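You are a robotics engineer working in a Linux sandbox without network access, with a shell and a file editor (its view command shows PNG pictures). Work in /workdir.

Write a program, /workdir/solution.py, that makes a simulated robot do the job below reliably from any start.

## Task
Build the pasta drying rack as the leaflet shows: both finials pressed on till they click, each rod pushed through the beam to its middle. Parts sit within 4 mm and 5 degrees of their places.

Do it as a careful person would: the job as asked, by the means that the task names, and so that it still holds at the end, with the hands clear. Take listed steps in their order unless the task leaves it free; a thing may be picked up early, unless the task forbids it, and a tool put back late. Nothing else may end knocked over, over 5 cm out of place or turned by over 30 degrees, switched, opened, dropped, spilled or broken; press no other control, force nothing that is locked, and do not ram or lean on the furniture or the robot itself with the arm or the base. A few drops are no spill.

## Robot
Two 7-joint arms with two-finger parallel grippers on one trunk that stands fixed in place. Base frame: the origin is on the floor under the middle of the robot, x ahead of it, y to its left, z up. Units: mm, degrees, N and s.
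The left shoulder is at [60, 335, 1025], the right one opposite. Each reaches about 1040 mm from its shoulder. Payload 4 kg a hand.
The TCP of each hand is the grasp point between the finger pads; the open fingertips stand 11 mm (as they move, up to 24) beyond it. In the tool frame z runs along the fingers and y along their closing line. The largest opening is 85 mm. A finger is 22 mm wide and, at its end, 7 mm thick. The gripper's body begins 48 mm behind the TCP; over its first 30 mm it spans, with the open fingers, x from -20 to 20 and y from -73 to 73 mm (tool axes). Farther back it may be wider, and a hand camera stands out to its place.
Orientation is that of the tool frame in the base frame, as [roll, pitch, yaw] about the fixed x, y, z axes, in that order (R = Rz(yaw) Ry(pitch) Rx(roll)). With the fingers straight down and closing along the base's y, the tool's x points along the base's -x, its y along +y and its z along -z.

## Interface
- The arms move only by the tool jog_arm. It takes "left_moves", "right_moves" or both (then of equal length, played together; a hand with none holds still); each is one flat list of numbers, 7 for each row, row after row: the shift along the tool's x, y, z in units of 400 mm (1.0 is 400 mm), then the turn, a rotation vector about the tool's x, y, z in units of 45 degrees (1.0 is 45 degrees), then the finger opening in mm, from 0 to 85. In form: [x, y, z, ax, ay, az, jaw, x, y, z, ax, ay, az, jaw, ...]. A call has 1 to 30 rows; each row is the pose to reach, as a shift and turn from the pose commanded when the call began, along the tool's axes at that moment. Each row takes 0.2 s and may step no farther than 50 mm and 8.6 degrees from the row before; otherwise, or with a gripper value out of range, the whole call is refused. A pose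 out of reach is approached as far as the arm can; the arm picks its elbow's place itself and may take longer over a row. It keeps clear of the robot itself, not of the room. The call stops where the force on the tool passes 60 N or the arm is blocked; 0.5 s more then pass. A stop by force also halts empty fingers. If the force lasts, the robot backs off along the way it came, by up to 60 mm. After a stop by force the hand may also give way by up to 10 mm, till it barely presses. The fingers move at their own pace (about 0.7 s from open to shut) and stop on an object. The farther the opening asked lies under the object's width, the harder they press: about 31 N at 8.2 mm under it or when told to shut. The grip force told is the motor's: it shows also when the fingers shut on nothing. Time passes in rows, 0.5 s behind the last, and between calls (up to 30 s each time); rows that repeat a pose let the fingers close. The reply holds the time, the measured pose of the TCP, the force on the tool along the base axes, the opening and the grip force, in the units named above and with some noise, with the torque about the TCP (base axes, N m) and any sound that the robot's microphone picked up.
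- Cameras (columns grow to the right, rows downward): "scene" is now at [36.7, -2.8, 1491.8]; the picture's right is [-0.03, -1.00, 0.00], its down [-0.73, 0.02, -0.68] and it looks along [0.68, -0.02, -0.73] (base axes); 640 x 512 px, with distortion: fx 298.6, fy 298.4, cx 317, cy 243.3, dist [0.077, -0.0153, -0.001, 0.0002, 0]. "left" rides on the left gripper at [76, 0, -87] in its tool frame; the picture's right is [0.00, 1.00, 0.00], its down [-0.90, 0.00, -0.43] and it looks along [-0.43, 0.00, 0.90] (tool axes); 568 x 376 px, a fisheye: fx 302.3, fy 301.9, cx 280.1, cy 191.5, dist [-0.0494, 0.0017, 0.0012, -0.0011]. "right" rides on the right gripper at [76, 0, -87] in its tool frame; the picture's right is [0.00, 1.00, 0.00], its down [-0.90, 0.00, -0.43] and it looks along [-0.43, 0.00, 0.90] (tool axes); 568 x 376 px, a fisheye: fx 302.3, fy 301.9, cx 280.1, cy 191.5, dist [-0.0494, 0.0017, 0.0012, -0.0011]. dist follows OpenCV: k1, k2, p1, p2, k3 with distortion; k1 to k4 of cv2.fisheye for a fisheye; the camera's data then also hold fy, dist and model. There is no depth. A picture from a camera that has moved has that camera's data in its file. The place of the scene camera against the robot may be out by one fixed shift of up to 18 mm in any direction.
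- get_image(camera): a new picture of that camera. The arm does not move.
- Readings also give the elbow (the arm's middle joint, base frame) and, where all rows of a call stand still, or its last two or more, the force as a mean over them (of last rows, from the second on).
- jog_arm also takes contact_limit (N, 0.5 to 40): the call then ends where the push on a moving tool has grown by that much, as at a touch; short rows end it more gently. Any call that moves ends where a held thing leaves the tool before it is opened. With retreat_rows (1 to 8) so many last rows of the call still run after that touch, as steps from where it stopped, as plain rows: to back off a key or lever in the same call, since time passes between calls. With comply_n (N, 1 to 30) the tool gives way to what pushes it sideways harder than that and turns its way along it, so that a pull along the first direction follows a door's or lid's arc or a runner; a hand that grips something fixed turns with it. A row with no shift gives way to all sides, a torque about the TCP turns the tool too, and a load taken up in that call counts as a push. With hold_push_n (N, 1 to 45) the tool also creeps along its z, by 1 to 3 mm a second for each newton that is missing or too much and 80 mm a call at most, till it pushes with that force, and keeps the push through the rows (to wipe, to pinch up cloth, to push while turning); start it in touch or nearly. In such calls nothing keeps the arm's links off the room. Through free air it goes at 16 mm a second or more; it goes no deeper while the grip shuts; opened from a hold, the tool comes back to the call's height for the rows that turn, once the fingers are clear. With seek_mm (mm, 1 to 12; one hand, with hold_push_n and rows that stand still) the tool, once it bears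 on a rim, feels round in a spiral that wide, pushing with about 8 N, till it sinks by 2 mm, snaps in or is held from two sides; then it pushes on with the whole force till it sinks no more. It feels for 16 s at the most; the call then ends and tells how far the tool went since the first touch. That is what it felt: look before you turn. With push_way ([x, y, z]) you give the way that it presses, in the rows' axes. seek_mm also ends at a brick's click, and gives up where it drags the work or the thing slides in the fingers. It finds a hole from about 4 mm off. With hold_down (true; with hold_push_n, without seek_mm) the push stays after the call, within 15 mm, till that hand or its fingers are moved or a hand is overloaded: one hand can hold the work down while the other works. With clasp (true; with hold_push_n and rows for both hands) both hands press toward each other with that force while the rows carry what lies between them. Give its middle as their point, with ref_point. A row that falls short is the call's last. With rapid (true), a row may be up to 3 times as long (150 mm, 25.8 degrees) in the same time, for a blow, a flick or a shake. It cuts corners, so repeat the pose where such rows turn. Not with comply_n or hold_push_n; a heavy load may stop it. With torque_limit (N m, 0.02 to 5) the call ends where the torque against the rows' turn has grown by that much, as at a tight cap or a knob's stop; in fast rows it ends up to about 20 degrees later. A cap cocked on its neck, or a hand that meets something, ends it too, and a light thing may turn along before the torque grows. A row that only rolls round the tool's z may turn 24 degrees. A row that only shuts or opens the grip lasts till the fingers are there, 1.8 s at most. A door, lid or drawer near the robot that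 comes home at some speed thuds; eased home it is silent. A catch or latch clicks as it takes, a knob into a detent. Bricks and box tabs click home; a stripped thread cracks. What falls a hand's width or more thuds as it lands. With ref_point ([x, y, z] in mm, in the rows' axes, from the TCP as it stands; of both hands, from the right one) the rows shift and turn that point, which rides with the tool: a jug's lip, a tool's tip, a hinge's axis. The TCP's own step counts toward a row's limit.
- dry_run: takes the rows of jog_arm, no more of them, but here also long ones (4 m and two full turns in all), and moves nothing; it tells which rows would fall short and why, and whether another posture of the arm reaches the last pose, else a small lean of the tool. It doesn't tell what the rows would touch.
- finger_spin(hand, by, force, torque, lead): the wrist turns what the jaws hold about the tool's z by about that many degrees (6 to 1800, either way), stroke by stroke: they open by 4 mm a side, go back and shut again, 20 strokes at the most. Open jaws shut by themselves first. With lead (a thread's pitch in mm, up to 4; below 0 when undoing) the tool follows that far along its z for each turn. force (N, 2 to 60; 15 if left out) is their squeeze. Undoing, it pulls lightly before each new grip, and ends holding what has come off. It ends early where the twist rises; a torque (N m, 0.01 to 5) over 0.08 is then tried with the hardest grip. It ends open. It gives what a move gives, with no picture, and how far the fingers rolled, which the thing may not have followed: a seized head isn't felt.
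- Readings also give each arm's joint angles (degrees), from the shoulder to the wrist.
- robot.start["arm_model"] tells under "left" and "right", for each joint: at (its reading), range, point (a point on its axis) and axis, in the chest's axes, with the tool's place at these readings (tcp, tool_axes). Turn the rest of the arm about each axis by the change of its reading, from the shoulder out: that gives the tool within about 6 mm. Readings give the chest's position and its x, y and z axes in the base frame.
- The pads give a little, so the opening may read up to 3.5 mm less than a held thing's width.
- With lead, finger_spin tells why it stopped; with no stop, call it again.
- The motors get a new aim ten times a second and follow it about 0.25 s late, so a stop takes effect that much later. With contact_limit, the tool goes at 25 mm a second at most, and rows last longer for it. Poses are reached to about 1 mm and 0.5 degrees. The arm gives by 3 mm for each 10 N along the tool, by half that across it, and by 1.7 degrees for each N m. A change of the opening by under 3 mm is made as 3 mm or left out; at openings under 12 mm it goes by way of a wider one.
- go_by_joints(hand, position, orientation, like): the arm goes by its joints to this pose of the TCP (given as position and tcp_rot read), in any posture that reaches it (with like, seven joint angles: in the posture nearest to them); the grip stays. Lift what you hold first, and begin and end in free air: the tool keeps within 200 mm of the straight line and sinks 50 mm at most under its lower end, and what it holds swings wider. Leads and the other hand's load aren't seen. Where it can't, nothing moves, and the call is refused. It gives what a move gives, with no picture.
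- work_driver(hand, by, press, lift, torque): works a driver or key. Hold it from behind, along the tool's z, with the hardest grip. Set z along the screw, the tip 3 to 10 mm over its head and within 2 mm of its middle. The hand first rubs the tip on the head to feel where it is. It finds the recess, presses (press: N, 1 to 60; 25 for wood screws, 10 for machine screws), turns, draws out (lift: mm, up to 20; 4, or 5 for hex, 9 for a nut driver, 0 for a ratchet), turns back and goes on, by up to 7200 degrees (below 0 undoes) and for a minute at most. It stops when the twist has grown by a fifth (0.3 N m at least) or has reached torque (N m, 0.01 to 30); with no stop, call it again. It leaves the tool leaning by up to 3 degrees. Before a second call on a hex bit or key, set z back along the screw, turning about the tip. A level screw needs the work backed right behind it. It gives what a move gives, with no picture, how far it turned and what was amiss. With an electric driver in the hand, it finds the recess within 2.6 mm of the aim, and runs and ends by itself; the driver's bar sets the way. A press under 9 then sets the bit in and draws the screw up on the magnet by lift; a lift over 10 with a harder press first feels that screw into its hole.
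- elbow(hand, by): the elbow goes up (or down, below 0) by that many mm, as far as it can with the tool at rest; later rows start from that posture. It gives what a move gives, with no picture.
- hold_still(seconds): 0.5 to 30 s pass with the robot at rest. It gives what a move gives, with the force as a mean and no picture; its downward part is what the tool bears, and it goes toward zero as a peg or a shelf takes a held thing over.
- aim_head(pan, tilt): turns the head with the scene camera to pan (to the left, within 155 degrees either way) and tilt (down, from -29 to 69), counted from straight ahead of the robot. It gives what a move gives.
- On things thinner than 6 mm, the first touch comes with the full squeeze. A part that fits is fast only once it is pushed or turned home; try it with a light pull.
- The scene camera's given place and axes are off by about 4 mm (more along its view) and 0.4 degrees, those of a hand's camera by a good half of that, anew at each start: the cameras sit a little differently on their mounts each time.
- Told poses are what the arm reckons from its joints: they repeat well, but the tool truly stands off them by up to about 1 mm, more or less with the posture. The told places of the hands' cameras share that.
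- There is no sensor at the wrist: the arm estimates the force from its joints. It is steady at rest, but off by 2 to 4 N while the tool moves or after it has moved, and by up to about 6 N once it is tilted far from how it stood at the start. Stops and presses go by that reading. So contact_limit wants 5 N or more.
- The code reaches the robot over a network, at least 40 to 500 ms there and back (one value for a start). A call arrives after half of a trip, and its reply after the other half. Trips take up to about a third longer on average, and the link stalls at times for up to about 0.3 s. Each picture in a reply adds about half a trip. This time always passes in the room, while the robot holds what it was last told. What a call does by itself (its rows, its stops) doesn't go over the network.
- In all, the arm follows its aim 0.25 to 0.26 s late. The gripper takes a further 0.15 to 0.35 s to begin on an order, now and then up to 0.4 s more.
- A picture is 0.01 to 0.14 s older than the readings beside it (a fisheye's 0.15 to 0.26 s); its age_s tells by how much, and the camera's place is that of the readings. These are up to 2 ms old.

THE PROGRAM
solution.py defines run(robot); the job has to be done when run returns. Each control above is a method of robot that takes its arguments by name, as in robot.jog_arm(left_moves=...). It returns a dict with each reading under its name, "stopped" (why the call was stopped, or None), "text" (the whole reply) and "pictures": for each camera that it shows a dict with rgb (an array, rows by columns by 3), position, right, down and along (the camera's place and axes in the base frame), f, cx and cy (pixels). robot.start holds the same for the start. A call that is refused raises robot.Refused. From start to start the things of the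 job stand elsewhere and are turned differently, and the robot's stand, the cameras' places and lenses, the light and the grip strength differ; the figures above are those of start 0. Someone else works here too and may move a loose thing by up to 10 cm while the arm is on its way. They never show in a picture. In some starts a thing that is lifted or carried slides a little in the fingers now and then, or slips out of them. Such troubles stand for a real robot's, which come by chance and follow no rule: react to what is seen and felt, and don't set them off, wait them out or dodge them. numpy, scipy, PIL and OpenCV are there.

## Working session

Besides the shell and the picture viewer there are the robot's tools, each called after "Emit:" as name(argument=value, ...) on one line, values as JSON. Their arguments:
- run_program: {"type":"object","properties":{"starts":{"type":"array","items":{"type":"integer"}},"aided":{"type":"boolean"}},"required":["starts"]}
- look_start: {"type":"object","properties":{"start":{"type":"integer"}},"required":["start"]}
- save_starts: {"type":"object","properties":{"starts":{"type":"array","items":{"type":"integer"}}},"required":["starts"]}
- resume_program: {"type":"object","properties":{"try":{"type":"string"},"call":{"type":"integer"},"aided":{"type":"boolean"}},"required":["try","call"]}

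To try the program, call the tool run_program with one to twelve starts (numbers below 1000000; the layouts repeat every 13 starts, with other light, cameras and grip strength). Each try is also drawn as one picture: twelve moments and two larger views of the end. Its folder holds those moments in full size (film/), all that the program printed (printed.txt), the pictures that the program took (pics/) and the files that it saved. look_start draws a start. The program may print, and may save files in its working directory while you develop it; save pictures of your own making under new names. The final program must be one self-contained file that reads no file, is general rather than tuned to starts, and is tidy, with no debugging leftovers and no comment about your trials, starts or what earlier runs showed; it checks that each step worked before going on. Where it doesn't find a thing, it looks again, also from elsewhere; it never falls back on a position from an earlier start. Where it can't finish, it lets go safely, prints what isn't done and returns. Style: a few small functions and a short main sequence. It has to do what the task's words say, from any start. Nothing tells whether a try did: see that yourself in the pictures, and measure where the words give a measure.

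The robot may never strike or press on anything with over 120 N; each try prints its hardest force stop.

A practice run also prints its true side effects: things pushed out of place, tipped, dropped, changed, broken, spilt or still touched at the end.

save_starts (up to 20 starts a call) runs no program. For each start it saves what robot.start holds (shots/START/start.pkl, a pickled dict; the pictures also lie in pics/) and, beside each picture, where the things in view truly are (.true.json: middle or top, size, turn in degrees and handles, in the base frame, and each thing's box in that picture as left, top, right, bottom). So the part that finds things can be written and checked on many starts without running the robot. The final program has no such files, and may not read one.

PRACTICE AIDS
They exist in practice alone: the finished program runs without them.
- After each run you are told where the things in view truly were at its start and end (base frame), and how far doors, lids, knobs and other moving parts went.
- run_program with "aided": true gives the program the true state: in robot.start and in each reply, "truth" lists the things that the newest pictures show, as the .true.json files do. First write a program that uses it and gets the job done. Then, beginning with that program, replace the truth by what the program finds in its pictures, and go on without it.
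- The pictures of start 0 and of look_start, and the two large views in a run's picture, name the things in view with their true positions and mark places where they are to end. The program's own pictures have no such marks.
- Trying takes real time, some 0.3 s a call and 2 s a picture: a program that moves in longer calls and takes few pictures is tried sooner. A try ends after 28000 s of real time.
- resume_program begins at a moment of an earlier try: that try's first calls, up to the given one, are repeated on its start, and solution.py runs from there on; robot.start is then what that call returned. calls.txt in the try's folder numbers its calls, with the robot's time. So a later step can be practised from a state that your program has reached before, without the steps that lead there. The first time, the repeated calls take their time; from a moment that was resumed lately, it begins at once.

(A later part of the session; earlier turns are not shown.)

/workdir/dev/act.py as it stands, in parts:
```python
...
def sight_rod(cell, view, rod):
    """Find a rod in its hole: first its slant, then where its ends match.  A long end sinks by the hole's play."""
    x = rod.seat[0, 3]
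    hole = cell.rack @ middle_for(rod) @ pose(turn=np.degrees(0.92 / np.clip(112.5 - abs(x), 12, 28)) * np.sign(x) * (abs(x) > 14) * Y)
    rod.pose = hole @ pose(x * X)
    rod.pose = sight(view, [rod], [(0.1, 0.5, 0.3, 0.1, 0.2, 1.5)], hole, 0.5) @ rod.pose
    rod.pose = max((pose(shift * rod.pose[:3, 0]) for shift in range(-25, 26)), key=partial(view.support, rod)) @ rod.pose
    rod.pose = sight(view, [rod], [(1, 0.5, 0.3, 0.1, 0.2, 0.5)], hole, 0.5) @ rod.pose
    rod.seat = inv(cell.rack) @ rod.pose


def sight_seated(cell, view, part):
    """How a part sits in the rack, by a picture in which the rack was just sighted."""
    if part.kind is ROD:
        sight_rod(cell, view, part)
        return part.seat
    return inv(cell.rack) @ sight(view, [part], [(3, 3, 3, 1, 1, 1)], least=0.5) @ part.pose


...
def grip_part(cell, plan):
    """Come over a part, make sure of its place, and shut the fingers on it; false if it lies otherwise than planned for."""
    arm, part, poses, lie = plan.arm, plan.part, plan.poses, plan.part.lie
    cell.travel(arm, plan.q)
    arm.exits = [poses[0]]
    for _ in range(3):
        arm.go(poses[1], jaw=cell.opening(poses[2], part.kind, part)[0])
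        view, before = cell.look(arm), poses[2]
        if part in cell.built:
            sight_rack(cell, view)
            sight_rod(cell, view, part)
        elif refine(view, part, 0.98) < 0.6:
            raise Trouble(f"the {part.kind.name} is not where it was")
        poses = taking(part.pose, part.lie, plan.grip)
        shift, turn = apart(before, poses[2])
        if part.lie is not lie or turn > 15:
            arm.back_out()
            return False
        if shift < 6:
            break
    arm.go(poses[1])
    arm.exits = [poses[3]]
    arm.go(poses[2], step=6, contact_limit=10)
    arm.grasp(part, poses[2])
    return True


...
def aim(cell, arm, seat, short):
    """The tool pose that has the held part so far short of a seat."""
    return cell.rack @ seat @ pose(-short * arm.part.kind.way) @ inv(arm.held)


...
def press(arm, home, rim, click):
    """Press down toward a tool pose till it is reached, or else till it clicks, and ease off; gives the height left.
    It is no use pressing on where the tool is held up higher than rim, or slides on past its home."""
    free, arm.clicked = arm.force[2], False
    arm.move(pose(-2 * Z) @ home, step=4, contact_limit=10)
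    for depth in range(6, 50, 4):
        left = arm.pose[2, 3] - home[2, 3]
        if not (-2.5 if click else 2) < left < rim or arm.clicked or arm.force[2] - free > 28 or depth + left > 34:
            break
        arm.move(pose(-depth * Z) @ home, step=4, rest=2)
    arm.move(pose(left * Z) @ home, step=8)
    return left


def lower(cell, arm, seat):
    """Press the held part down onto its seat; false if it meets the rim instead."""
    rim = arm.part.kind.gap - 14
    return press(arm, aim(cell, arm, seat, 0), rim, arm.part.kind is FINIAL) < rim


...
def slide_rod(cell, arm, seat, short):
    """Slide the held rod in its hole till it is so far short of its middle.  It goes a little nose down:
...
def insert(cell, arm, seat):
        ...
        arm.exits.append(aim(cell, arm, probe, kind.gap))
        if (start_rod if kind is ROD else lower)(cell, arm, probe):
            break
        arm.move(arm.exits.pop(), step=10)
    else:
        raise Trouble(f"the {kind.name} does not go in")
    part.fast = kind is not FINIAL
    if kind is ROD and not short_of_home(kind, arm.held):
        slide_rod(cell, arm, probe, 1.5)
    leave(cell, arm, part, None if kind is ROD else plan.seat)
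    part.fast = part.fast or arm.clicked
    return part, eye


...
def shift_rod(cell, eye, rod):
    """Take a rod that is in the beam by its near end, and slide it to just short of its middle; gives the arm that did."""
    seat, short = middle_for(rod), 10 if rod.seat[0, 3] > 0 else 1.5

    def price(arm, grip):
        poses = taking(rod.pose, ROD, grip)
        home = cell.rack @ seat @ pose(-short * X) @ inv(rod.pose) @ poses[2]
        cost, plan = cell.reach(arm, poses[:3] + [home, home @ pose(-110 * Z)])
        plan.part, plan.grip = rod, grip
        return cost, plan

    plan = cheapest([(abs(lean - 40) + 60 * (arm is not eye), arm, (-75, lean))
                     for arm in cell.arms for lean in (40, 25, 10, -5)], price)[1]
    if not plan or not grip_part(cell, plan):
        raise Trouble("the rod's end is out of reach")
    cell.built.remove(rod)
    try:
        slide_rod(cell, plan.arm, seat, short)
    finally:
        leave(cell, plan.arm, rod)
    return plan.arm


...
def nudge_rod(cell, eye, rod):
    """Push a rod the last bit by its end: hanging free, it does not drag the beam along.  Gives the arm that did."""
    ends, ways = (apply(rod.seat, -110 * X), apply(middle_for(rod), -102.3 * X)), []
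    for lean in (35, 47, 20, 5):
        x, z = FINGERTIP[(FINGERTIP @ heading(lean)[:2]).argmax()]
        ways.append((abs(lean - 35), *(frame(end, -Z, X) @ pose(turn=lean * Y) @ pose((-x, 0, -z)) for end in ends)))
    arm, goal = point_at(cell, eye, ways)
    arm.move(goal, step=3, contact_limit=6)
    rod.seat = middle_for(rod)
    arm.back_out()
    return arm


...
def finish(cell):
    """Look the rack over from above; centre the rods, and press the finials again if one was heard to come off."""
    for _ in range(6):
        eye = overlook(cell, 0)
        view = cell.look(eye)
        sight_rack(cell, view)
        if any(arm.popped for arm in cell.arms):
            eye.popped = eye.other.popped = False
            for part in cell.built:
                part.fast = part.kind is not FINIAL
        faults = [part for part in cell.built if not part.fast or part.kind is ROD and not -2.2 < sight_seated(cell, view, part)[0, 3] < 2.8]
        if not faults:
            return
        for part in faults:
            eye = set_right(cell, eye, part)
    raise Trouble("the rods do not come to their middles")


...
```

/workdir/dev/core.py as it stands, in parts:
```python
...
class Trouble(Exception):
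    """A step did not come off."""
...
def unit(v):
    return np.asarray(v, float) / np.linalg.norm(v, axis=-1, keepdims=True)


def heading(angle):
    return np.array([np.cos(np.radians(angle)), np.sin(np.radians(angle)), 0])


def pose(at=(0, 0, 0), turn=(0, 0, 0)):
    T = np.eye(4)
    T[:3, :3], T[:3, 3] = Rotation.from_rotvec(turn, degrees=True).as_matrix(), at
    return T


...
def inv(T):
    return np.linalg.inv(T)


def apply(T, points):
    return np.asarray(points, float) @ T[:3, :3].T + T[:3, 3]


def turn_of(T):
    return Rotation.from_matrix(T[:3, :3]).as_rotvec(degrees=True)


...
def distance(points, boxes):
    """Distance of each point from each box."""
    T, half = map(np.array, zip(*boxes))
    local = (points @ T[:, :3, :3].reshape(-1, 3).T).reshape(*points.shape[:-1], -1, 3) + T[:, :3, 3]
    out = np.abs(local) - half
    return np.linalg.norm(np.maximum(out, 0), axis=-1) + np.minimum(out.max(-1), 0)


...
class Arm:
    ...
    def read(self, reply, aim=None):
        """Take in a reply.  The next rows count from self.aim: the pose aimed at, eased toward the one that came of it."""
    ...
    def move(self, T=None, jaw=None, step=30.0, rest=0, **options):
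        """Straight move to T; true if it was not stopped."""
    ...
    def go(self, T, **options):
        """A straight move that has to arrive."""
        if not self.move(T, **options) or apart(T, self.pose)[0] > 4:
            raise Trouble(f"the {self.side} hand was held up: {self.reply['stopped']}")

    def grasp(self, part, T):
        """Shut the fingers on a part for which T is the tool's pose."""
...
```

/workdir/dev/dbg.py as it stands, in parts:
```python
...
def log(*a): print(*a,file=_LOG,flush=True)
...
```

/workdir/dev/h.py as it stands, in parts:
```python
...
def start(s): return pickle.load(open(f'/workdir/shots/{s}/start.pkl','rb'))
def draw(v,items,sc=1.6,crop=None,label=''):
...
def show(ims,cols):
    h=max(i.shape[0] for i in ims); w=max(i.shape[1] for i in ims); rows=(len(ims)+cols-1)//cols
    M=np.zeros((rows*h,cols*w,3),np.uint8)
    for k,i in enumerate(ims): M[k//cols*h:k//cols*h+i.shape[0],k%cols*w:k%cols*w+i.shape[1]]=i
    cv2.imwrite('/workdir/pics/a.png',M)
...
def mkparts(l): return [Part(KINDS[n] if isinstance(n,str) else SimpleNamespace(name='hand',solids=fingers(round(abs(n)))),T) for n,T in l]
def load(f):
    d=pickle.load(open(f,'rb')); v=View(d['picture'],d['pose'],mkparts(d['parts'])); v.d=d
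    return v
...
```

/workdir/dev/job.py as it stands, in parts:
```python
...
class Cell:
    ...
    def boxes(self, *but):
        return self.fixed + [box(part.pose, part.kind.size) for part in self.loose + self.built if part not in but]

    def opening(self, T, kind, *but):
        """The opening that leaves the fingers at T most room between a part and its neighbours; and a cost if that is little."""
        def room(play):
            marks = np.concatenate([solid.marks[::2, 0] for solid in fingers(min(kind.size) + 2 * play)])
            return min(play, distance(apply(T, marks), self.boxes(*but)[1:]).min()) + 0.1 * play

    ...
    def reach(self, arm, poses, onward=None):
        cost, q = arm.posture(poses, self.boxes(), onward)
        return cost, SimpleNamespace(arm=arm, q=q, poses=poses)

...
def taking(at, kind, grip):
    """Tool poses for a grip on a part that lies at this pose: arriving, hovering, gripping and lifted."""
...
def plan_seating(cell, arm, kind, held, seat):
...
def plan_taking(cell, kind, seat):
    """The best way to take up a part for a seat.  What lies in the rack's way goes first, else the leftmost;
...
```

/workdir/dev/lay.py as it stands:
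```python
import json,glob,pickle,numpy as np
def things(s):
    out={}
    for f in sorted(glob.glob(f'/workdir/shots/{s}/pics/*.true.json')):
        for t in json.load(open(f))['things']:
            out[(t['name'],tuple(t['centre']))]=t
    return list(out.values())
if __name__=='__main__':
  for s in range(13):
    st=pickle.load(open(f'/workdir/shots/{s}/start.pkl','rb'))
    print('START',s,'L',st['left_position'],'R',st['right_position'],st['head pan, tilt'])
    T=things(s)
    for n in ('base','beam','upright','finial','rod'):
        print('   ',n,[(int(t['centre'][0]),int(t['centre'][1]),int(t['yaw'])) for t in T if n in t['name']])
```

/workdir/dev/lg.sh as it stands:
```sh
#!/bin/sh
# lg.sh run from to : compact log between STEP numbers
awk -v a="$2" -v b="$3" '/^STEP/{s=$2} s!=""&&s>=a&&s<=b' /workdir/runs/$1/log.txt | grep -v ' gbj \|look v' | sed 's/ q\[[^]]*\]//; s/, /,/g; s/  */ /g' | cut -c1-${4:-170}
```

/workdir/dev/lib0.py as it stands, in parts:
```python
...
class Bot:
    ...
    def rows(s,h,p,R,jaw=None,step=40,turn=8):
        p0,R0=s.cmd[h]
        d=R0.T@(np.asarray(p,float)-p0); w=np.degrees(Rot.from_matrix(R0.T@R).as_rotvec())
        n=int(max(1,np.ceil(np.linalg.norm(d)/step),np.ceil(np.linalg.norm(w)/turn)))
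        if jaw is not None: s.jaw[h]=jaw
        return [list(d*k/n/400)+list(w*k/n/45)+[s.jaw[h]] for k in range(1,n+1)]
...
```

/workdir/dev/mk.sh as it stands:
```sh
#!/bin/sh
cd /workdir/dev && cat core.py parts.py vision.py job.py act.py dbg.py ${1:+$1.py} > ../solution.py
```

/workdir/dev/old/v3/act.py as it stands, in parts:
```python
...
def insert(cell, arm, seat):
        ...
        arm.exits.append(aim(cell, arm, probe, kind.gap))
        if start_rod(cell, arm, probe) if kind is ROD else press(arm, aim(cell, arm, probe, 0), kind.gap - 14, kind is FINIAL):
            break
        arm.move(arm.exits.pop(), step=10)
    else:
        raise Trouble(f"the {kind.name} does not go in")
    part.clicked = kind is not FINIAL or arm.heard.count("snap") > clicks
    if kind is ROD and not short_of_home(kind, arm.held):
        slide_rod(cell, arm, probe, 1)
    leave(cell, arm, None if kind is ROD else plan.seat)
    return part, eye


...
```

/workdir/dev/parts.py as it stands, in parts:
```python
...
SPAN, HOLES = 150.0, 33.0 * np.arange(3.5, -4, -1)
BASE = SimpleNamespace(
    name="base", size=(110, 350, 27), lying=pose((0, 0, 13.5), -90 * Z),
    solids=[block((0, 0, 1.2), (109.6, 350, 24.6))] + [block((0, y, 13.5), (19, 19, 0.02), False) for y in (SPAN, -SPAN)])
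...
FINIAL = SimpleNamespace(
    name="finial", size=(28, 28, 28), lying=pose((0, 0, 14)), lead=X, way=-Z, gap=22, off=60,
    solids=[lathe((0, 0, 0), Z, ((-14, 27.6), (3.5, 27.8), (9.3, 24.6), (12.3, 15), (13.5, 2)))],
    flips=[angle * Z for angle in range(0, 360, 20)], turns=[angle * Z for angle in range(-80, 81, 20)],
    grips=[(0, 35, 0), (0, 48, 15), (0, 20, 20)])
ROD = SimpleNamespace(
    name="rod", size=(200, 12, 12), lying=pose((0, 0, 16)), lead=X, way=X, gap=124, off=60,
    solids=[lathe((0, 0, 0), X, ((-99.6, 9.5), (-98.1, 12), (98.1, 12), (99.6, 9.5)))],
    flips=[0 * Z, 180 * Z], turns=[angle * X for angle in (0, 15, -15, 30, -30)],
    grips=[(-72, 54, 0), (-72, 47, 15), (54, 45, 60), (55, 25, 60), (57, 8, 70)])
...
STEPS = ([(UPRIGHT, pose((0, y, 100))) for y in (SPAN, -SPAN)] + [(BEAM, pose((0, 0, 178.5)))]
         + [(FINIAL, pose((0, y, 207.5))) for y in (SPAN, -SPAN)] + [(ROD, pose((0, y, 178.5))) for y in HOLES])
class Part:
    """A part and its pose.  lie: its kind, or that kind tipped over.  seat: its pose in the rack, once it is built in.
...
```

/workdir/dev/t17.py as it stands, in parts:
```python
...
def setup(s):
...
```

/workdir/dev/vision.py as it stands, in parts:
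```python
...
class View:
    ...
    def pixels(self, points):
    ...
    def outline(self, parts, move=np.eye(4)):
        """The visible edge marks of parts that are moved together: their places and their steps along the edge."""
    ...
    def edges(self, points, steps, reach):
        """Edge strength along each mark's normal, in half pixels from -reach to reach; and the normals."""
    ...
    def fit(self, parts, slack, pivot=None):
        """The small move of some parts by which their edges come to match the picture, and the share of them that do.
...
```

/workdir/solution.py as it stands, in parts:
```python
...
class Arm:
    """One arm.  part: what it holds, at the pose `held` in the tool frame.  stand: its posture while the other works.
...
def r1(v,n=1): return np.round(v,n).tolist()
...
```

```bash
cd /workdir; grep -n "held up" -B12 runs/026_start33/log.txt | head -16 | grep -v 'look\| T ' | sed 's/, /,/g; s/  */ /g' | cut -c1-220; echo; awk '/^STEP [34]/{p=1} /^STEP 5/{p=0} p' runs/026_start35/log.txt | grep "STEP\|TROUBLE\|SURVEY\|< plan_taking" | sed 's/, /,/g; s/  */ /g; s/\.0//g' | cut -c1-200; echo; sh dev/lg.sh 026_start34 13 13 300 | grep "STEP\|TROUBLE\|< overlook\|nudge\|shift_rod\|< sight_seated\| T " | awk '/ T /{sub(/.* X /,""); t=$0; next} /< overlook/{if(s)print s; s=""; printf "%s\n",$0; k=1; next} /< sight_seated/{if(k){print "  T " t; k=0}; split($3,a,","); s=s " " substr(a[1],2); next} {s=s " " $2} END{print s}'
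```

```text
775- 846.0 r gbj [611.8,-483.6,854.6] F[3.1,2.9,1.6] w85.2/0.0 q[-9,41,31,120,68,-51,-41] dq 3 
776- 847.0 r gbj [611.1,-484.2,853.8] F[3.8,2.1,2.1] w85.2/0.1 q[-9,41,31,120,68,-50,-41] dq 3 
777- 848.7 r move [646.4,-475.9,807.1] F[1.6,2.2,1.3] w27.9/0.0 q[-8,50,29,114,61,-51,-39] e[-0.6,-0.9,-0.0,0.4,0.1,-0.1] 
780- > refine
781- fit v68 rod s4 share 0.90 d[-1.9,1.3,0.6,0.0,-0.0,-0.0] at [715.8,-461.6,756.7] 0.1s
782- fit v68 rod s4 share 0.91 d[-1.9,1.3,0.6,0.0,-0.0,-0.0] at [715.8,-461.6,756.6] 0.0s
783- fit v68 rod s4 share 0.63 d[-3.2,1.4,0.2,-0.0,0.0,0.4] at [714.5,-461.5,746.2] 0.1s
784- < refine (np.float64(0.91),True,[716.0,-462.0,757.0,0.0,-0.0,11.0])
785- 851.6 r move [645.7,-475.0,808.5] F[4.1,0.1,1.4] w27.9/0.0 q[-8,49,29,115,61,-51,-39] e[0.8,-0.3,0.2,0.1,0.1,0.1] 
786- 854.0 r move [645.8,-475.4,774.1] F[0.8,1.0,10.0] w27.9/0.4 q[-8,54,28,115,55,-54,-33] e[3.4,0.1,-2.2,-0.3,0.4,-0.1] cl 
787:TROUBLE Trouble the right hand was held up: None ['fetch','grip_part','go']

STEP 3 finial 117
 < plan_taking ('left',(0,35,0),[514.8,210.9,754,-0,0,29.5])
STEP 4 finial 145
 < plan_taking None
TROUBLE Trouble no finial lies within reach ['fetch']
 SURVEY [791.1,10.9,753.2,0,-0,19.5] [('fin',849,-228,754),('rod',767,-333,756),('rod',768,-460,756),('rod',768,-417,756),('rod',703,369,756),('rod',743,295,756),('rod',681,405,756),('rod',722,332,756
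STEP 4 finial 160
 < plan_taking None
TROUBLE Trouble no finial lies within reach ['fetch']
 SURVEY [790.8,10.9,753.3,-0,-0.1,19.5] [('fin',849,-228,754),('rod',766,-459,756),('rod',768,-417,756),('rod',765,-333,756),('rod',742,294,756),('rod',700,367,756),('rod',681,405,756),('rod',724,332,
STEP 4 finial 175
 < plan_taking None
TROUBLE Trouble no finial lies within reach ['fetch']
 SURVEY [790.9,11.3,753.5,0,-0.1,19.5] [('fin',849,-230,754),('rod',767,-333,756),('rod',768,-417,756),('rod',767,-460,756),('rod',702,368,756),('rod',739,293,756),('rod',681,405,756),('rod',723,332,7
STEP 4 finial 190
 < plan_taking ('right',(-10,45,0),[848.6,-230.1,754,123.9,7,-123.9])
 < plan_taking ('right',(0,35,0),[853.3,-227.5,754.1,-0,-0,46.5])

 13
 < overlook ('left',[-147.0,0.0,306.0,-174.0,0.0,-47.0])
  T 116:2.1 82:3.7 49:3.5 16:4.2 -16:6.0 -49:-2.5 -83:-3.9 -116:-6.2
 1.5 0.7 2.3 4.9 5.7 -4.2 -5.3 -6.9 shift_rod shift_rod nudge_rod nudge_rod nudge_rod
 < overlook ('left',[-147.0,0.0,306.0,174.0,0.0,46.0])
  T 116:2.1 82:3.7 49:3.5 16:-10.1 -17:-8.3 -50:-0.5 -83:-0.9 -116:-0.2
 0.5 0.7 3.3 -1.9 -1.7 -2.0 -12.2 -11.1 shift_rod nudge_rod nudge_rod
 < overlook ('left',[-147.0,1.0,306.0,-174.0,0.0,-47.0])
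  T 116:2.1 82:3.7 49:-9.9 16:0.1 -16:-0.1 -50:-0.5 -83:-0.9 -116:-0.2
 1.8 3.1 -1.8 -0.9 -2.0 0.0 -0.1 -10.8 shift_rod nudge_rod
 < overlook ('left',[-147.0,0.0,306.0,174.0,0.0,47.0])
  T 116:2.1 83:-10.4 49:-0.7 16:0.1 -16:-0.1 -50:-0.5 -82:-0.7 -116:-0.2
 0.8 -1.7 -1.0 -2.0 0.7 -0.7 -0.6 -10.9 nudge_rod
 < overlook ('left',[-147.0,1.0,306.0,-174.0,0.0,-47.0])
  T 116:2.1 83:-1.2 49:-0.7 16:0.1 -16:-0.1 -50:-0.5 -82:-0.7 -116:-0.2
 -0.2 -0.3 -1.6 -0.0 0.1 -0.3 -1.2 -3.0 nudge_rod
 < overlook ('left',[-147.0,-0.0,305.0,-174.0,0.0,-47.0])
  T 116:2.1 83:-0.3 49:-0.7 16:0.1 -16:-0.1 -50:-0.5 -82:-0.7 -116:-0.2
 -0.2 -1.0 -1.3 -0.8 0.4 -0.4 -2.2 -0.1 nudge_rod Trouble 13
 < overlook ('right',[-147.0,0.0,307.0,-174.0,0.0,-47.0])
  T 116:2.1 83:-0.3 49:-0.7 16:0.1 -16:-0.1 -50:-0.5 -82:-0.7 -116:-0.2
 0.8 -0.6 -3.3 -1.7 -1.6 -2.3 -0.2 -2.1 nudge_rod nudge_rod
 < overlook ('right',[-147.0,-0.0,305.0,174.0,-0.0,46.0])
  T 116:2.1 83:-0.3 49:-0.7 16:0.1 -16:-0.1 -50:-0.5 -82:-0.7 -116:-0.2
 0.9 0.3 -2.0 -0.5 -1.6 -2.0 -2.2 -1.0
```

```bash
cd /workdir/dev; python -c "
import json,glob
print(json.dumps(json.load(open(sorted(glob.glob('/workdir/shots/0/pics/*.true.json'))[0])))[:400])"
cat > st4.py <<'E'
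# finishing views: measured minus true, per rod in order of y; and each rod's history
import re,glob,sys,numpy as np
H=33*np.arange(3.5,-4,-1); allv=[]
for d in sorted(glob.glob('/workdir/runs/%s_*'%sys.argv[1])):
    L=open(d+'/log.txt').read().split('\n'); fin=False; rows=[]; first={}; xs={}
    for l in L:
        if l.startswith('STEP 13'): fin=True
        if l.startswith('      T '): xs={int(np.abs(H-int(a)).argmin()):float(b) for a,b in re.findall(r'(-?\d+):(-?[\d.]+)',l.split(' X ')[-1])}
        if 'look v' in l: n=int(l.split('v')[1])
        if '< overlook' in l and fin: rows.append({})
        if '< sight_seated' in l:
            v=eval(l.split('sight_seated')[1]); k=int(np.abs(H-v[1]).argmin())
            if abs(v[2]-178.5)<5 and k in xs and abs(H[k]-v[1])<8:
                if fin: rows[-1][k]=(xs[k],v[0]-xs[k],n)
                else: first[k]=(xs[k],v[0]-xs[k])
    if not rows: continue
    print(d[-2:],'slid ',' '.join('%5.1f(%+.1f)'%first[k] if k in first else '     -     ' for k in range(8)))
    for r in rows[:int(sys.argv[2]) if len(sys.argv)>2 else 1]:
        print('   v%3d '%next(iter(r.values()))[2],' '.join('%5.1f(%+.1f)'%r[k][:2] if k in r else '     -     ' for k in range(8)))
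    allv+=[v[1] for r in rows for v in r.values()]
print(len(allv),np.mean(allv),np.std(allv),np.percentile(allv,[0,2,98,100]))
E
python st4.py 026
```

```text
{"time_s": 0.0, "things": [{"name": "pasta rack base", "centre": [794.0, -82.0, 753.0], "size": [350.0, 110.0, 27.0], "yaw": -87.0, "tilt": 0, "foot_top_z": [740.0, 767.0], "box": [87, 259, 251, 321]}, {"name": "rack upright", "centre": [584.0, 108.0, 754.0], "size": [28.0, 28.0, 215.0], "yaw": -97.0, "tilt": 90, "foot_top_z": [740.0, 768.0], "box": [182, 189, 317, 222]}, {"name": "rack upright", 
26 slid   -1.0(-0.6)   0.3(-0.8)  -1.4(+0.8)  -0.1(-0.9)   0.2(-0.4)   1.4(-1.6)  -4.3(-0.9)  -2.0(+0.1)
   v 85   -2.0(-1.6)   0.3(-0.5)  -0.4(-0.9)   0.9(-0.1)   0.2(-0.2)  -0.6(+0.5)  -5.3(-0.9)  -2.0(-0.8)
27 slid   -3.2(+1.8)  -1.4(-0.1)   0.4(-0.1)  -0.0(+1.2)  -0.7(-1.1)  -2.3(-0.2)  -1.8(+0.1)  -2.2(-1.3)
   v 71   -5.1(+0.7)  -1.4(-2.1)  -1.8(+0.9)  -0.3(+0.6)  -1.9(-1.9)  -2.3(-2.2)  -1.8(-1.8)  -2.2(-1.3)
28 slid    1.0(-1.1)  -1.2(-1.0)  -2.4(-0.9)  -1.5(+1.9)  -0.5(-0.9)  -0.7(+0.2)  -0.7(-1.0)  -0.9(-2.7)
   v 73    1.0(-1.0)  -0.2(-1.9)  -2.3(-0.6)  -1.5(-0.9)   1.5(+0.0)   2.4(-1.7)  -1.7(-1.0)  -0.9(+1.2)
29 slid   -1.9(-0.1)  -1.6(-0.7)  -1.4(-0.8)  -1.1(-0.9)  -1.9(-0.4)  -2.6(+1.1)  -2.3(-0.2)  -2.0(+0.5)
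   v 70   -2.9(-1.3)  -2.6(-1.7)  -2.4(-0.5)  -2.1(-1.9)  -2.8(-1.5)  -2.6(+0.3)  -3.3(-1.1)  -2.0(-1.3)
30 slid   -1.6(+0.7)  -1.4(+0.5)  -1.6(-0.1)  -2.1(+0.1)  -2.3(+1.3)   0.4(-0.1)  -3.3(-0.9)   1.9(-1.1)
   v 74   -1.9(+0.1)  -1.1(+0.3)   1.6(+0.0)  -0.9(-0.1)  -1.4(+0.3)   2.6(-0.3)  -0.1(-0.8)   1.9(-0.9)
31 slid   -2.1(+0.2)  -2.8(+1.6)  -2.5(+0.5)  -2.2(+0.2)  -1.9(+0.0)  -3.4(+0.4)  -1.3(-0.7)  -1.9(+1.4)
   v 71   -4.0(-0.2)  -3.3(-1.9)  -2.6(-1.0)  -2.8(-1.2)  -3.2(-0.6)  -4.4(-0.3)  -3.7(-1.2)  -1.9(-0.6)
32 slid   -0.0(-0.9)  -1.2(+0.6)  -3.3(-1.4)  -1.6(+0.7)   0.4(-1.7)   0.2(+2.6)   1.4(-1.0)   2.2(-0.8)
   v 67   -1.0(-2.0)  -0.2(-1.0)  -3.3(-1.1)  -0.4(+0.1)   0.4(+0.1)   0.2(-1.1)   1.2(-0.4)   2.2(-2.8)
33 slid   -2.9(+0.9)  -3.0(+0.8)  -6.2(-0.3)  -1.7(+0.0)  -1.1(-0.7)  -4.0(-0.5)  -2.6(+1.7)  -2.1(-0.8)
   v 80   -2.0(-1.7)  -2.6(-2.6)  -6.2(-2.2)  -1.7(-2.0)  -2.4(-1.4)  -5.0(-0.1)  -3.6(+0.0)  -2.1(-0.6)
34 slid   -0.8(-0.9)  -0.3(+0.0)  -1.6(-0.4)  -0.7(-0.3)   0.9(-0.4)  -5.6(-0.8)  -5.8(-0.6)  -6.2(-0.7)
   v 81    2.1(-0.6)   3.7(-3.0)   3.5(-1.2)   4.2(+0.7)   6.0(-0.3)  -2.5(-1.7)  -3.9(-1.4)  -6.2(-0.7)
35 slid   -4.6(+0.7)  -3.3(+1.6)  -5.2(-0.5)  -3.0(-0.4)  -2.7(-2.3)  -2.4(+0.3)  -1.1(-0.1)  -5.3(-0.4)
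   v 87   -8.0(+0.1)  -3.6(+0.1)  -6.5(-1.1)  -3.0(-2.4)  -2.7(-2.3)  -2.4(-0.6)  -1.1(-2.0)  -5.3(-2.3)
224 -0.875 0.983161809092045 [-3.  -2.8  1.2  1.5]
```

```bash
cd /workdir/dev; cat > t33.py <<'E'
from h import *
run,n=sys.argv[1],int(sys.argv[2])
v=load('/workdir/runs/%s/v%03d.pkl'%(run,n)); F=v.d['fits']; f=F[-1]
parts=mkparts(f['others'])+[Part(ROD,f['move']@f['parts'][0][1])]; v.parts=parts
parts=[p for p in parts if p.kind.name!='hand']
show([draw(v,[(parts,np.eye(4),(0,255,0))],2.8,(30,0,540,376))],1)
print([(f['name'],round(f['share'],2)) for f in F])
E
python t33.py 026_start34 81
```

```text
[('base+5', np.float64(0.84)), ('base+5', np.float64(0.84)), ('rod', np.float64(0.9)), ('rod', np.float64(0.98)), ('rod', np.float64(0.93)), ('rod', np.float64(0.78)), ('rod', np.float64(0.87)), ('rod', np.float64(0.93)), ('rod', np.float64(0.79)), ('rod', np.float64(0.97)), ('rod', np.float64(0.85)), ('rod', np.float64(0.92)), ('rod', np.float64(0.89)), ('rod', np.float64(0.94)), ('rod', np.float64(0.89)), ('rod', np.float64(0.81)), ('rod', np.float64(0.96)), ('rod', np.float64(0.92))]
```

View /workdir/pics/a.png

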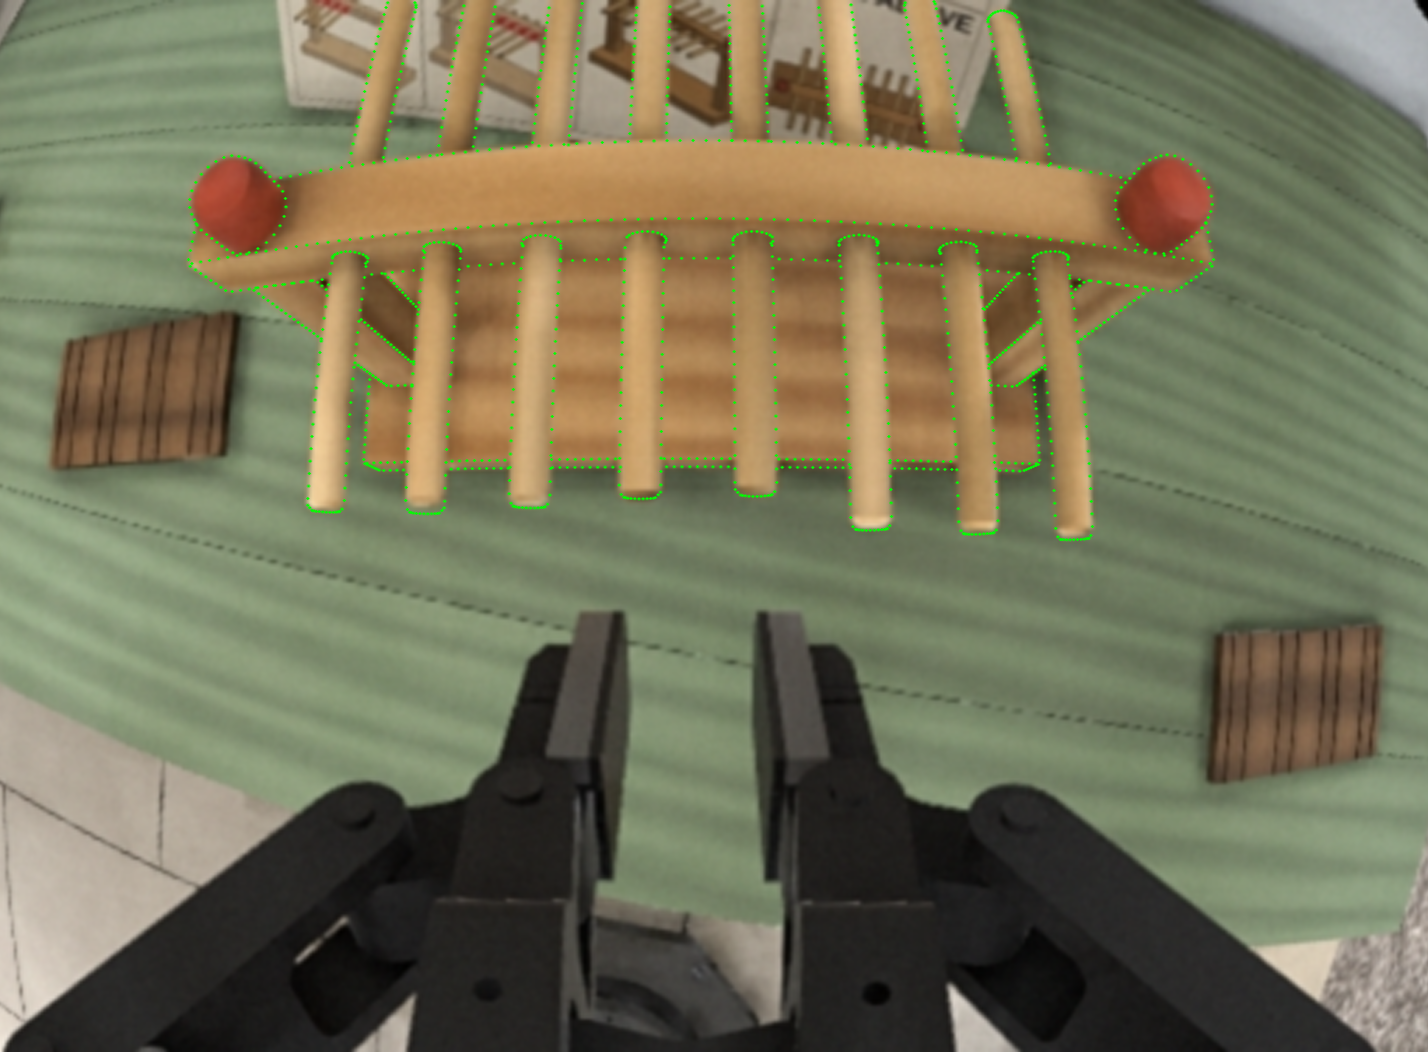

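```bash
cd /workdir/dev; cat > t34.py <<'E'
from h import *
res={}
def strength(v,rod,M):
    p,s=v.outline([rod],M)
    if not len(p): return 0
    e=v.edges(p,s,0)[0][:,0]; L=np.linalg.norm(v.pixels(p+s)-v.pixels(p),axis=1).clip(0,20)
    return (e/(e+15)-0.35)@L
def cap(v,rod,reach=4):
    p,s=v.outline([rod]); k=np.abs(unit(s)@rod.pose[:3,0])<0.3
    if k.sum()<3: return 0
    p,s=p[k],s[k]; d=np.arange(-reach,reach+.1,.25)
    L=np.linalg.norm(v.pixels(p+s)-v.pixels(p),axis=1)
    return d[np.argmax([v.edges(p+x*rod.pose[:3,0],s,0)[0][:,0]@L for x in d])]
for run in sorted(glob.glob('/workdir/runs/026_*')):
    fin=False; xs={}
    for l in open(run+'/log.txt'):
        if l.startswith('STEP 13'): fin=True
        if l.startswith('      T '): xs={int(np.abs(HOLES-int(a)).argmin()):float(b) for a,b in re.findall(r'(-?\d+):(-?[\d.]+)',l.split(' X ')[-1])}
        if 'look v' in l and fin:
            v=load(run+'/v%03d.pkl'%int(l.split('v')[1])); F=[f for f in v.d['fits'] if f['name']=='rod' and f['slack'][0]==1]
            if len(F)<8: continue
            for f in F:
                rod=mkparts(f['parts'])[0]; v.parts=mkparts(f['others'])+[rod]; rack=[p for p in v.parts if p.kind is BASE][0].pose
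                k=int(np.abs(HOLES-(inv(rack)@rod.pose)[1,3]).argmin()); T0=rod.pose
                def rec(n,T): res.setdefault(n,[]).append(((inv(rack)@T)[0,3]-xs[k],int(run[-2:])))
                rec('scan',T0); rec('old',f['move']@T0)
                rec('s3',v.fit([rod],(3,0.5,0.3,0.1,0.2,0.5),f['pivot'])[0]@T0)
                rec('cap',T0@pose(cap(v,rod)*X))
                d=np.arange(-6,6,.5); rec('sharp',T0@pose(d[np.argmax([strength(v,rod,pose(x*T0[:3,0])) for x in d])]*X))
for k,r in res.items():
    r=np.array(r); e=r[:,0]; print(k,len(e),'%.2f %.2f'%(e.mean(),e.std()),np.percentile(e,[0,2,98,100]),np.array([e[r[:,1]==s].mean() for s in np.unique(r[:,1])]).round(1))
E
python t34.py
```

```text
scan 224 -0.96 1.00 [-3.01 -2.82  1.23  1.82] [-0.5 -0.6 -0.9 -1.2 -0.3 -0.9 -1.4 -1.2 -1.1 -1.1]
old 224 -0.87 0.98 [-3.   -2.82  1.2   1.5 ] [-0.5 -0.6 -0.8 -1.1 -0.2 -0.8 -1.3 -1.1 -1.  -1. ]
s3 224 -0.08 0.53 [-1.48 -1.1   0.99  1.57] [ 0.1  0.3 -0.3 -0.3  0.   0.3 -0.3 -0.4 -0.1 -0.1]
cap 224 -0.13 0.60 [-2.75 -1.32  1.21  1.68] [-0.   0.3 -0.4 -0.3  0.   0.4 -0.4 -0.6 -0.1 -0.1]
sharp 224 -0.34 0.81 [-3.   -2.17  1.27  1.7 ] [-0.1  0.1 -0.6 -0.8  0.  -0.2 -0.7 -1.  -0.1 -0.5]
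```

```bash
cd /workdir/dev; python - <<'E'
def sub(fn, old, new):
    s=open(fn).read(); assert s.count(old)==1,(fn,old[:50],s.count(old)); open(fn,'w').write(s.replace(old,new))
sub('act.py','[(1, 0.5, 0.3, 0.1, 0.2, 0.5)]','[(3, 0.5, 0.3, 0.1, 0.2, 0.5)]')
sub('act.py','-102.3 * X','-102.7 * X')
sub('act.py','not -2.2 < sight_seated(cell, view, part)[0, 3] < 2.8]','abs(sight_seated(cell, view, part)[0, 3]) > 2.4]')
sub('act.py','slide_rod(cell, arm, probe, 1.5)','slide_rod(cell, arm, probe, 1)')
sub('act.py','10 if rod.seat[0, 3] > 0 else 1.5','10 if rod.seat[0, 3] > 0 else 1')
sub('act.py','''    for depth in range(6, 50, 4):
        left = arm.pose[2, 3] - home[2, 3]
        if not (-2.5 if click else 2) < left < rim or arm.clicked or arm.force[2] - free > 28 or depth + left > 34:
            break
        arm.move(pose(-depth * Z) @ home, step=4, rest=2)
''','''    for _ in range(20):
        left, aimed = arm.pose[2, 3] - home[2, 3], arm.aim[2, 3] - home[2, 3]
        if not (-2.5 if click else 2) < left < rim or arm.clicked or arm.force[2] - free > (28 if left < 8 else 12) or left - aimed > 30:
            break
        arm.move(pose((aimed - 4) * Z) @ home, step=4, rest=2)
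''')
sub('act.py','''    """Press the held part down onto its seat; false if it meets the rim instead."""
    rim = arm.part.kind.gap - 14
    return press(arm, aim(cell, arm, seat, 0), rim, arm.part.kind is FINIAL) < rim
''','''    """Press the held part down onto its seat; false if it meets the rim or jams."""
    return press(arm, aim(cell, arm, seat, 0), arm.part.kind.gap - 14, arm.part.kind is FINIAL) < 8
''')
sub('act.py','''    arm.go(poses[2], step=6, contact_limit=10)
    arm.grasp(part, poses[2])
''','''    arm.move(poses[2], step=6, contact_limit=10)
    high = arm.pose[2, 3] - poses[2][2, 3]
    if high > 7:
        raise Trouble(f"the fingers cannot get down to the {part.kind.name}")
    arm.move(pose(high * (high > 2) * Z) @ poses[2], rest=1) if high > 2 else None
    arm.grasp(part, pose(high * Z) @ poses[2])
''')
sub('act.py','''    arm.move(pose(high * (high > 2) * Z) @ poses[2], rest=1) if high > 2 else None
''','''    arm.grasp(part, pose(high * Z) @ poses[2])
''')
sub('act.py','''    arm.grasp(part, pose(high * Z) @ poses[2])
    arm.grasp(part, pose(high * Z) @ poses[2])
''','''    arm.grasp(part, pose(high * Z) @ poses[2])
''')
E
for r in ../runs/02[456]_*; do awk -v r=${r##*/} '/TROUBLE.*is not where it (was|should be).*grip_part/{print r, p; t=1} /< plan_taking/{p=$0; if(t&&0)print} /SURVEY/{if(t){print substr($0,1,260); t=0}}' $r/log.txt 2>/dev/null; done | sed 's/, /,/g; s/  */ /g; s/\.0//g' | grep -v "('rod'.*XX" | sed "s/('rod'[^)]*),\?//g" | cut -c1-200 | awk 'NR<=30'
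cat > t35.py <<'E'
# the last part of a kind, displaced: is there a plan?
from t17 import *
rng=np.random.default_rng(int(sys.argv[1])); step=int(sys.argv[2]); N=int(sys.argv[3]); far=float(sys.argv[4]); yawmax=float(sys.argv[5]); tip=len(sys.argv)>6
kind,seat=STEPS[step]; bad=[]; t0=time.time()
for n in range(N):
    s=n%13; c=setup(s)
    for k,st in STEPS[:step]:
        l=[p for p in c.loose if p.kind is k]; c.loose.remove(l[rng.integers(len(l))]); c.built.append(Part(k,c.rack@st,st))
    p=[p for p in c.loose if p.kind is kind][0]; g0=p.pose@inv(kind.lying); p.lie=kind.tipped if tip else kind
    while True:
        g=pose(heading(rng.uniform(0,360))*far*np.sqrt(rng.uniform()))@g0@pose(turn=rng.uniform(-yawmax,yawmax)*Z)
        p.pose=g@(pose(6*Z) if kind is ROD else p.lie.lying)
        pts=apply(p.pose,np.concatenate([x.marks[:,0] for x in kind.solids]))
        if distance(pts,c.boxes(p)[1:]).min()>10 and apply(inv(c.table),pts)[:,:2].min()>5: break
    if not plan_taking(c,kind,seat):
        T=inv(c.rack)@g; bad.append('%d:%s/%.0f'%(s,T[:2,3].round().astype(int).tolist(),turn_of(T)[2]))
print(kind.name,'tip' if tip else '',len(bad),'of',N,'%.0fs'%(time.time()-t0),' '.join(bad))
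E
(python t35.py 0 4 52 100 180 & python t35.py 0 1 39 100 30; wait)
```

```text
025_start16 < plan_taking ('right',(0,35,0),[690.9,-251.6,754.2,-0,-0,-0.5])
 SURVEY [783.5,-67.6,753.1,0,-0,2.6] [('fin',691,-251,754),
025_start16 < plan_taking ('right',(0,35,0),[691.4,-251.1,754.2,-0,-0,49.5])
 SURVEY [783.9,-67.9,753,-0,-0,2.6] [('fin',691,-252,754),('rod',676,-450,756
025_start16 < plan_taking ('right',(0,35,0),[691.1,-251.7,754.2,-0,-0,19.5])
 SURVEY [783.9,-67.7,753.1,-0,-0,2.6] [('fin',691,-252,754),('rod',677,-450,756
025_start16 < plan_taking ('right',(0,35,0),[691,-251.5,754.2,-0,-0,29.5])
 SURVEY [783.8,-67.5,753.2,-0,-0,2.6] [('fin',691,-251,754),('rod',678,-450,756
025_start16 < plan_taking ('right',(0,35,0),[691.4,-251.3,754.2,-0,-0,29.5])
025_start18 < plan_taking ('left',(-15,45,0),[560.4,97.3,754,-59.2,75.2,59.2])
 SURVEY [830.1,-115.2,753.6,0,-0.1,-4.1] [('bea',661,-99,755),('upr',565,166,754),('upr',529,-179,754),('fin',724,72,754),('fin',715,-262,754),('rod',777,-489,756
025_start18 < plan_taking ('left',(-15,45,0),[565.3,165.9,754.1,-59.6,75,59.6])
 SURVEY [827,-116.3,753.3,-0,-0,-3.7] [('bea',660,-100,755),('upr',529,-180,754),('upr',565,165,754),('fin',714,-261,754),('fin',723,71,754),('rod',780,-488,756
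025_start18 < plan_taking ('left',(-15,45,0),[564.9,165.3,754,-59.6,74.9,59.6])
 SURVEY [827.3,-116.3,752.9,-0.1,-0,-3.5] [('bea',661,-100,755),('upr',563,165,754),('upr',529,-180,754),('fin',715,-261,754),('fin',724,71,754),('rod',780,-488,756
025_start18 < plan_taking ('left',(-15,45,0),[563.1,165.4,754,-59.6,75,59.6])
 SURVEY [828,-115,753.2,0.1,-0.1,-3.9] [('bea',660,-99,755),('upr',565,166,754),('upr',529,-179,754),('fin',723,72,754),('fin',714,-261,754),('rod',780,-488,756
025_start19 < plan_taking ('right',(0,35,0),[617,-212.7,754.1,-0,0,0.2])
 SURVEY [768.9,-64.8,753.2,-0,-0,-12] [('fin',632,-115,754),('rod',664,404,756
025_start20 < plan_taking ('left',(-15,45,0),[582.1,-0.3,753.9,-70,68.8,70])
 SURVEY [829.1,-151.9,753,0,-0,7.8] [('bea',660,-189,755),('upr',590,-261,754),('upr',582,-0,754),('fin',523,-196,754),('fin',527,15,754),
025_start20 < plan_taking ('left',(-15,45,0),[581.9,-0.2,753.9,-70,68.8,70])
 SURVEY [829.6,-151.7,753.4,0,-0.1,7.8] [('bea',661,-188,755),('upr',590,-260,754),('upr',582,-0,754),('fin',523,-196,754),('fin',528,15,754),
025_start20 < plan_taking ('left',(-15,45,0),[582.3,-0,754,-70,68.8,70])
 SURVEY [829.1,-151.7,753.1,0,-0,7.8] [('bea',660,-189,755),('upr',590,-260,754),('upr',582,-0,754),('fin',523,-196,754),('fin',527,15,754),
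025_start21 < plan_taking ('left',(-15,45,0),[603.3,142.1,753.9,-77.6,63.5,77.5])
 SURVEY [829.2,7.3,753.6,-0,-0.1,11] [('bea',691,-26,755),('upr',634,-146,754),('upr',583,232,754),('fin',763,-257,754),('fin',673,212,754),
025_start24 < plan_taking ('left',(-15,32,15),[609.7,127.5,754,-76.1,64.6,76.1])
 SURVEY [788.9,41.4,753.5,0,-0.1,11.5] [('bea',670,13,755),('upr',549,-160,754),('upr',608,61,754),('fin',579,-14,754),('fin',815,-192,754),('
026_start35 < plan_taking ('right',(-15,32,15),[549.7,-99.4,753.9,70.9,68.2,-70.9])
upright  2 of 39 30s 9:[-154, 122]/77 12:[-204, 192]/77
finial  0 of 52 64s 
```

```bash
cd /workdir/dev; cat > t36.py <<'E'
from t17 import *
c=setup(9); step=4
for k,st in STEPS[:step]:
    l=[p for p in c.loose if p.kind is k]; c.loose.remove(max(l,key=lambda p:p.pose[1,3])); c.built.append(Part(k,c.rack@st,st))
p=[p for p in c.loose if p.kind is FINIAL][0]
print(p.pose[:3,3],apply(inv(c.rack),p.pose[:3,3]),apply(inv(c.table),p.pose[:3,3]))
for at in ((854,-227),(849,-228)):
  p.pose[:2,3]=at
  for a in c.arms:
    for g in FINIAL.grips+[(0,8,0),(0,56,0)]:
        row=[]
        for f in FINIAL.flips:
            poses=taking(p.pose@pose(turn=f),FINIAL,g); r=c.reach(a,poses)[0]; o=c.opening(poses[2],FINIAL,p)[1]
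            row.append(('%3.0f'%r if r<np.inf else '  -')+('o' if o==np.inf else ' '))
        print(a.side[0],g[1],''.join(row),plan_seating(c,a,FINIAL,inv(poses[2])@p.pose@pose(turn=f),STEPS[4][1])[0].__round__() if 0 else '', '%.0f'%plan_seating(c,a,FINIAL,inv(poses[2])@p.pose@pose(turn=f),STEPS[4][1])[0])
E
python t36.py
```

```text
[ 854. -227.  754.] [ -19.19 -246.16    0.5 ] [374. 383. 754.]
l 35   -o  -o  -o  -o  -o  -o  -o  -   -   -   -   -   -o  -o  -o  -o  -o  -o  inf
l 48   -o  -o  -o  -o  -o  -o  -o  -   -   -   -   -   -o  -o  -o  -o  -o  -o  40
l 20   -   -o  -o  -o  -o  -o  -o  -   -   -   -   -o  -o  -o  -o  -o  -o  -   inf
l 8   -   -o  -o  -o  -o  -o  -o  -   -   -   -   -o  -o  -o  -o  -o  -o  -   inf
l 56   -o  -o  -o  -o  -o  -o  -o  -   -o  -o  -   -   -o  -o  -o  -o  -o  -o  32
r 35   -o  -o  -o  -o  -o  -o  -o  -   -  36  23  26  93o  -o  -o  -o  -o  -o  23
r 48   -o  -o  -o  -o  -o  -o  -o  -   -  31  21  36  53o  -o  -o  -o  -o  -o  19
r 20   -   -o  -o  -o  -o  -o  -o  -   -   -  36   -o  -o  -o  -o  -o  -o  -   inf
r 8   -   -o  -o  -o  -o  -o  -o  -   -   -   -   -o  -o  -o  -o  -o  -o  -   inf
r 56   -o  -o  -o  -o  -o  -o  -o  -   -o 29o 39  48   -o  -o  -o  -o  -o  -o  24
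l 35   -o  -o  -o  -o  -o  -o  -   -   -   -   -   -   -o  -o  -o  -o  -o  -o  inf
l 48   -o  -o  -o  -o  -o  -o  -   -   -   -   -   -   -o  -o  -o  -o  -o  -o  39
l 20   -   -o  -o  -o  -o  -o  -o  -   -   -   -   -   -o  -o  -o  -o  -o  -   inf
l 8   -   -   -o  -o  -o  -o  -o  -   -   -   -   -o  -o  -o  -o  -o  -o  -   inf
l 56   -o  -o  -o  -o  -o  -o  -o  -   -o  -o  -   -   -o  -o  -o  -o  -o  -o  32
r 35   -o  -o  -o  -o  -o  -o  -   -   -  32  20  23  62o  -o  -o  -o  -o  -o  23
r 48   -o  -o  -o  -o  -o  -o  -   -   -  28  21  31  49o  -o  -o  -o  -o  -o  18
r 20   -   -o  -o  -o  -o  -o  -o  -   -   -  34  63   -o  -o  -o  -o  -o  -   inf
r 8   -   -   -o  -o  -o  -o  -o  -   -   -   -   -o  -o  -o  -o  -o  -o  -   inf
r 56   -o  -o  -o  -o  -o  -o  -o  -   -o 29o 28   -   -o  -o  -o  -o  -o  -o  20
```

```bash
cd /workdir/dev; python - <<'E'
def sub(fn, old, new):
    s=open(fn).read(); assert s.count(old)==1,(fn,old[:50],s.count(old)); open(fn,'w').write(s.replace(old,new))
sub('job.py','self.boxes(*but)[1:]','self.boxes(*but)[len(self.fixed):]')
E
(python t35.py 1 12 52 260 180; python t35.py 1 2 26 100 30;  python t35.py 1 2 26 100 40 tip) > o1.txt & (python t35.py 1 4 52 200 180 tip; python t35.py 1 1 39 150 180) > o2.txt; wait; cat o1.txt o2.txt
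```

```text
rod  1 of 52 205s 2:[273, -470]/-86
beam  0 of 26 111s 
beam tip 0 of 26 23s 
finial tip 3 of 52 96s 3:[-7, 223]/78 8:[17, 232]/-178 10:[-15, 217]/87
upright  1 of 39 28s 12:[-198, 118]/-69
```

```bash
cd /workdir/dev; cat > inj.py <<'E'


_IR=None; _DROP=[None]
def _drop(arm):
    _DROP[0]=None; log('  DROP',arm.part.kind.name,r1(arm.part.pose[:3,3],0))
    arm.move(jaw=min(arm.part.kind.size)+10); arm.move(jaw=0)
_fetch=fetch
def fetch(cell,kind,seat):
    global _IR
    if _IR is None: _IR=np.random.default_rng(int(abs(np.sum(cell.robot.start['pictures']['scene']['rgb'].astype(int)))))
    arm=_fetch(cell,kind,seat)
    if not cell.setbacks and _IR.uniform()<(0.22 if kind is ROD else 0.4):
        _DROP[0]=int(_IR.integers(0,3))
        if _DROP[0]==0: _drop(arm)
    return arm
_swing=Arm.swing
def _sw(self,q):
    if self.part and _DROP[0]:
        _DROP[0]-=1
        if _DROP[0]==0:
            _swing(self,self.q+_IR.uniform(0.3,1)*(q-self.q)); _drop(self)
    _swing(self,q)
Arm.swing=_sw
E
sh mk.sh inj; cd ..; python -c "
exec(open('solution.py').read().replace(\"open('log.txt','w')\",\"open('/tmp/l','w')\"))"; sed -n '/^def grip_part/,/^def fetch/p' dev/act.py | tail -12
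```

```text
            break
    arm.go(poses[1])
    arm.exits = [poses[3]]
    arm.move(poses[2], step=6, contact_limit=10)
    high = arm.pose[2, 3] - poses[2][2, 3]
    if high > 7:
        raise Trouble(f"the fingers cannot get down to the {part.kind.name}")
    arm.grasp(part, pose(high * Z) @ poses[2])
    return True


def fetch(cell, kind, seat):
```

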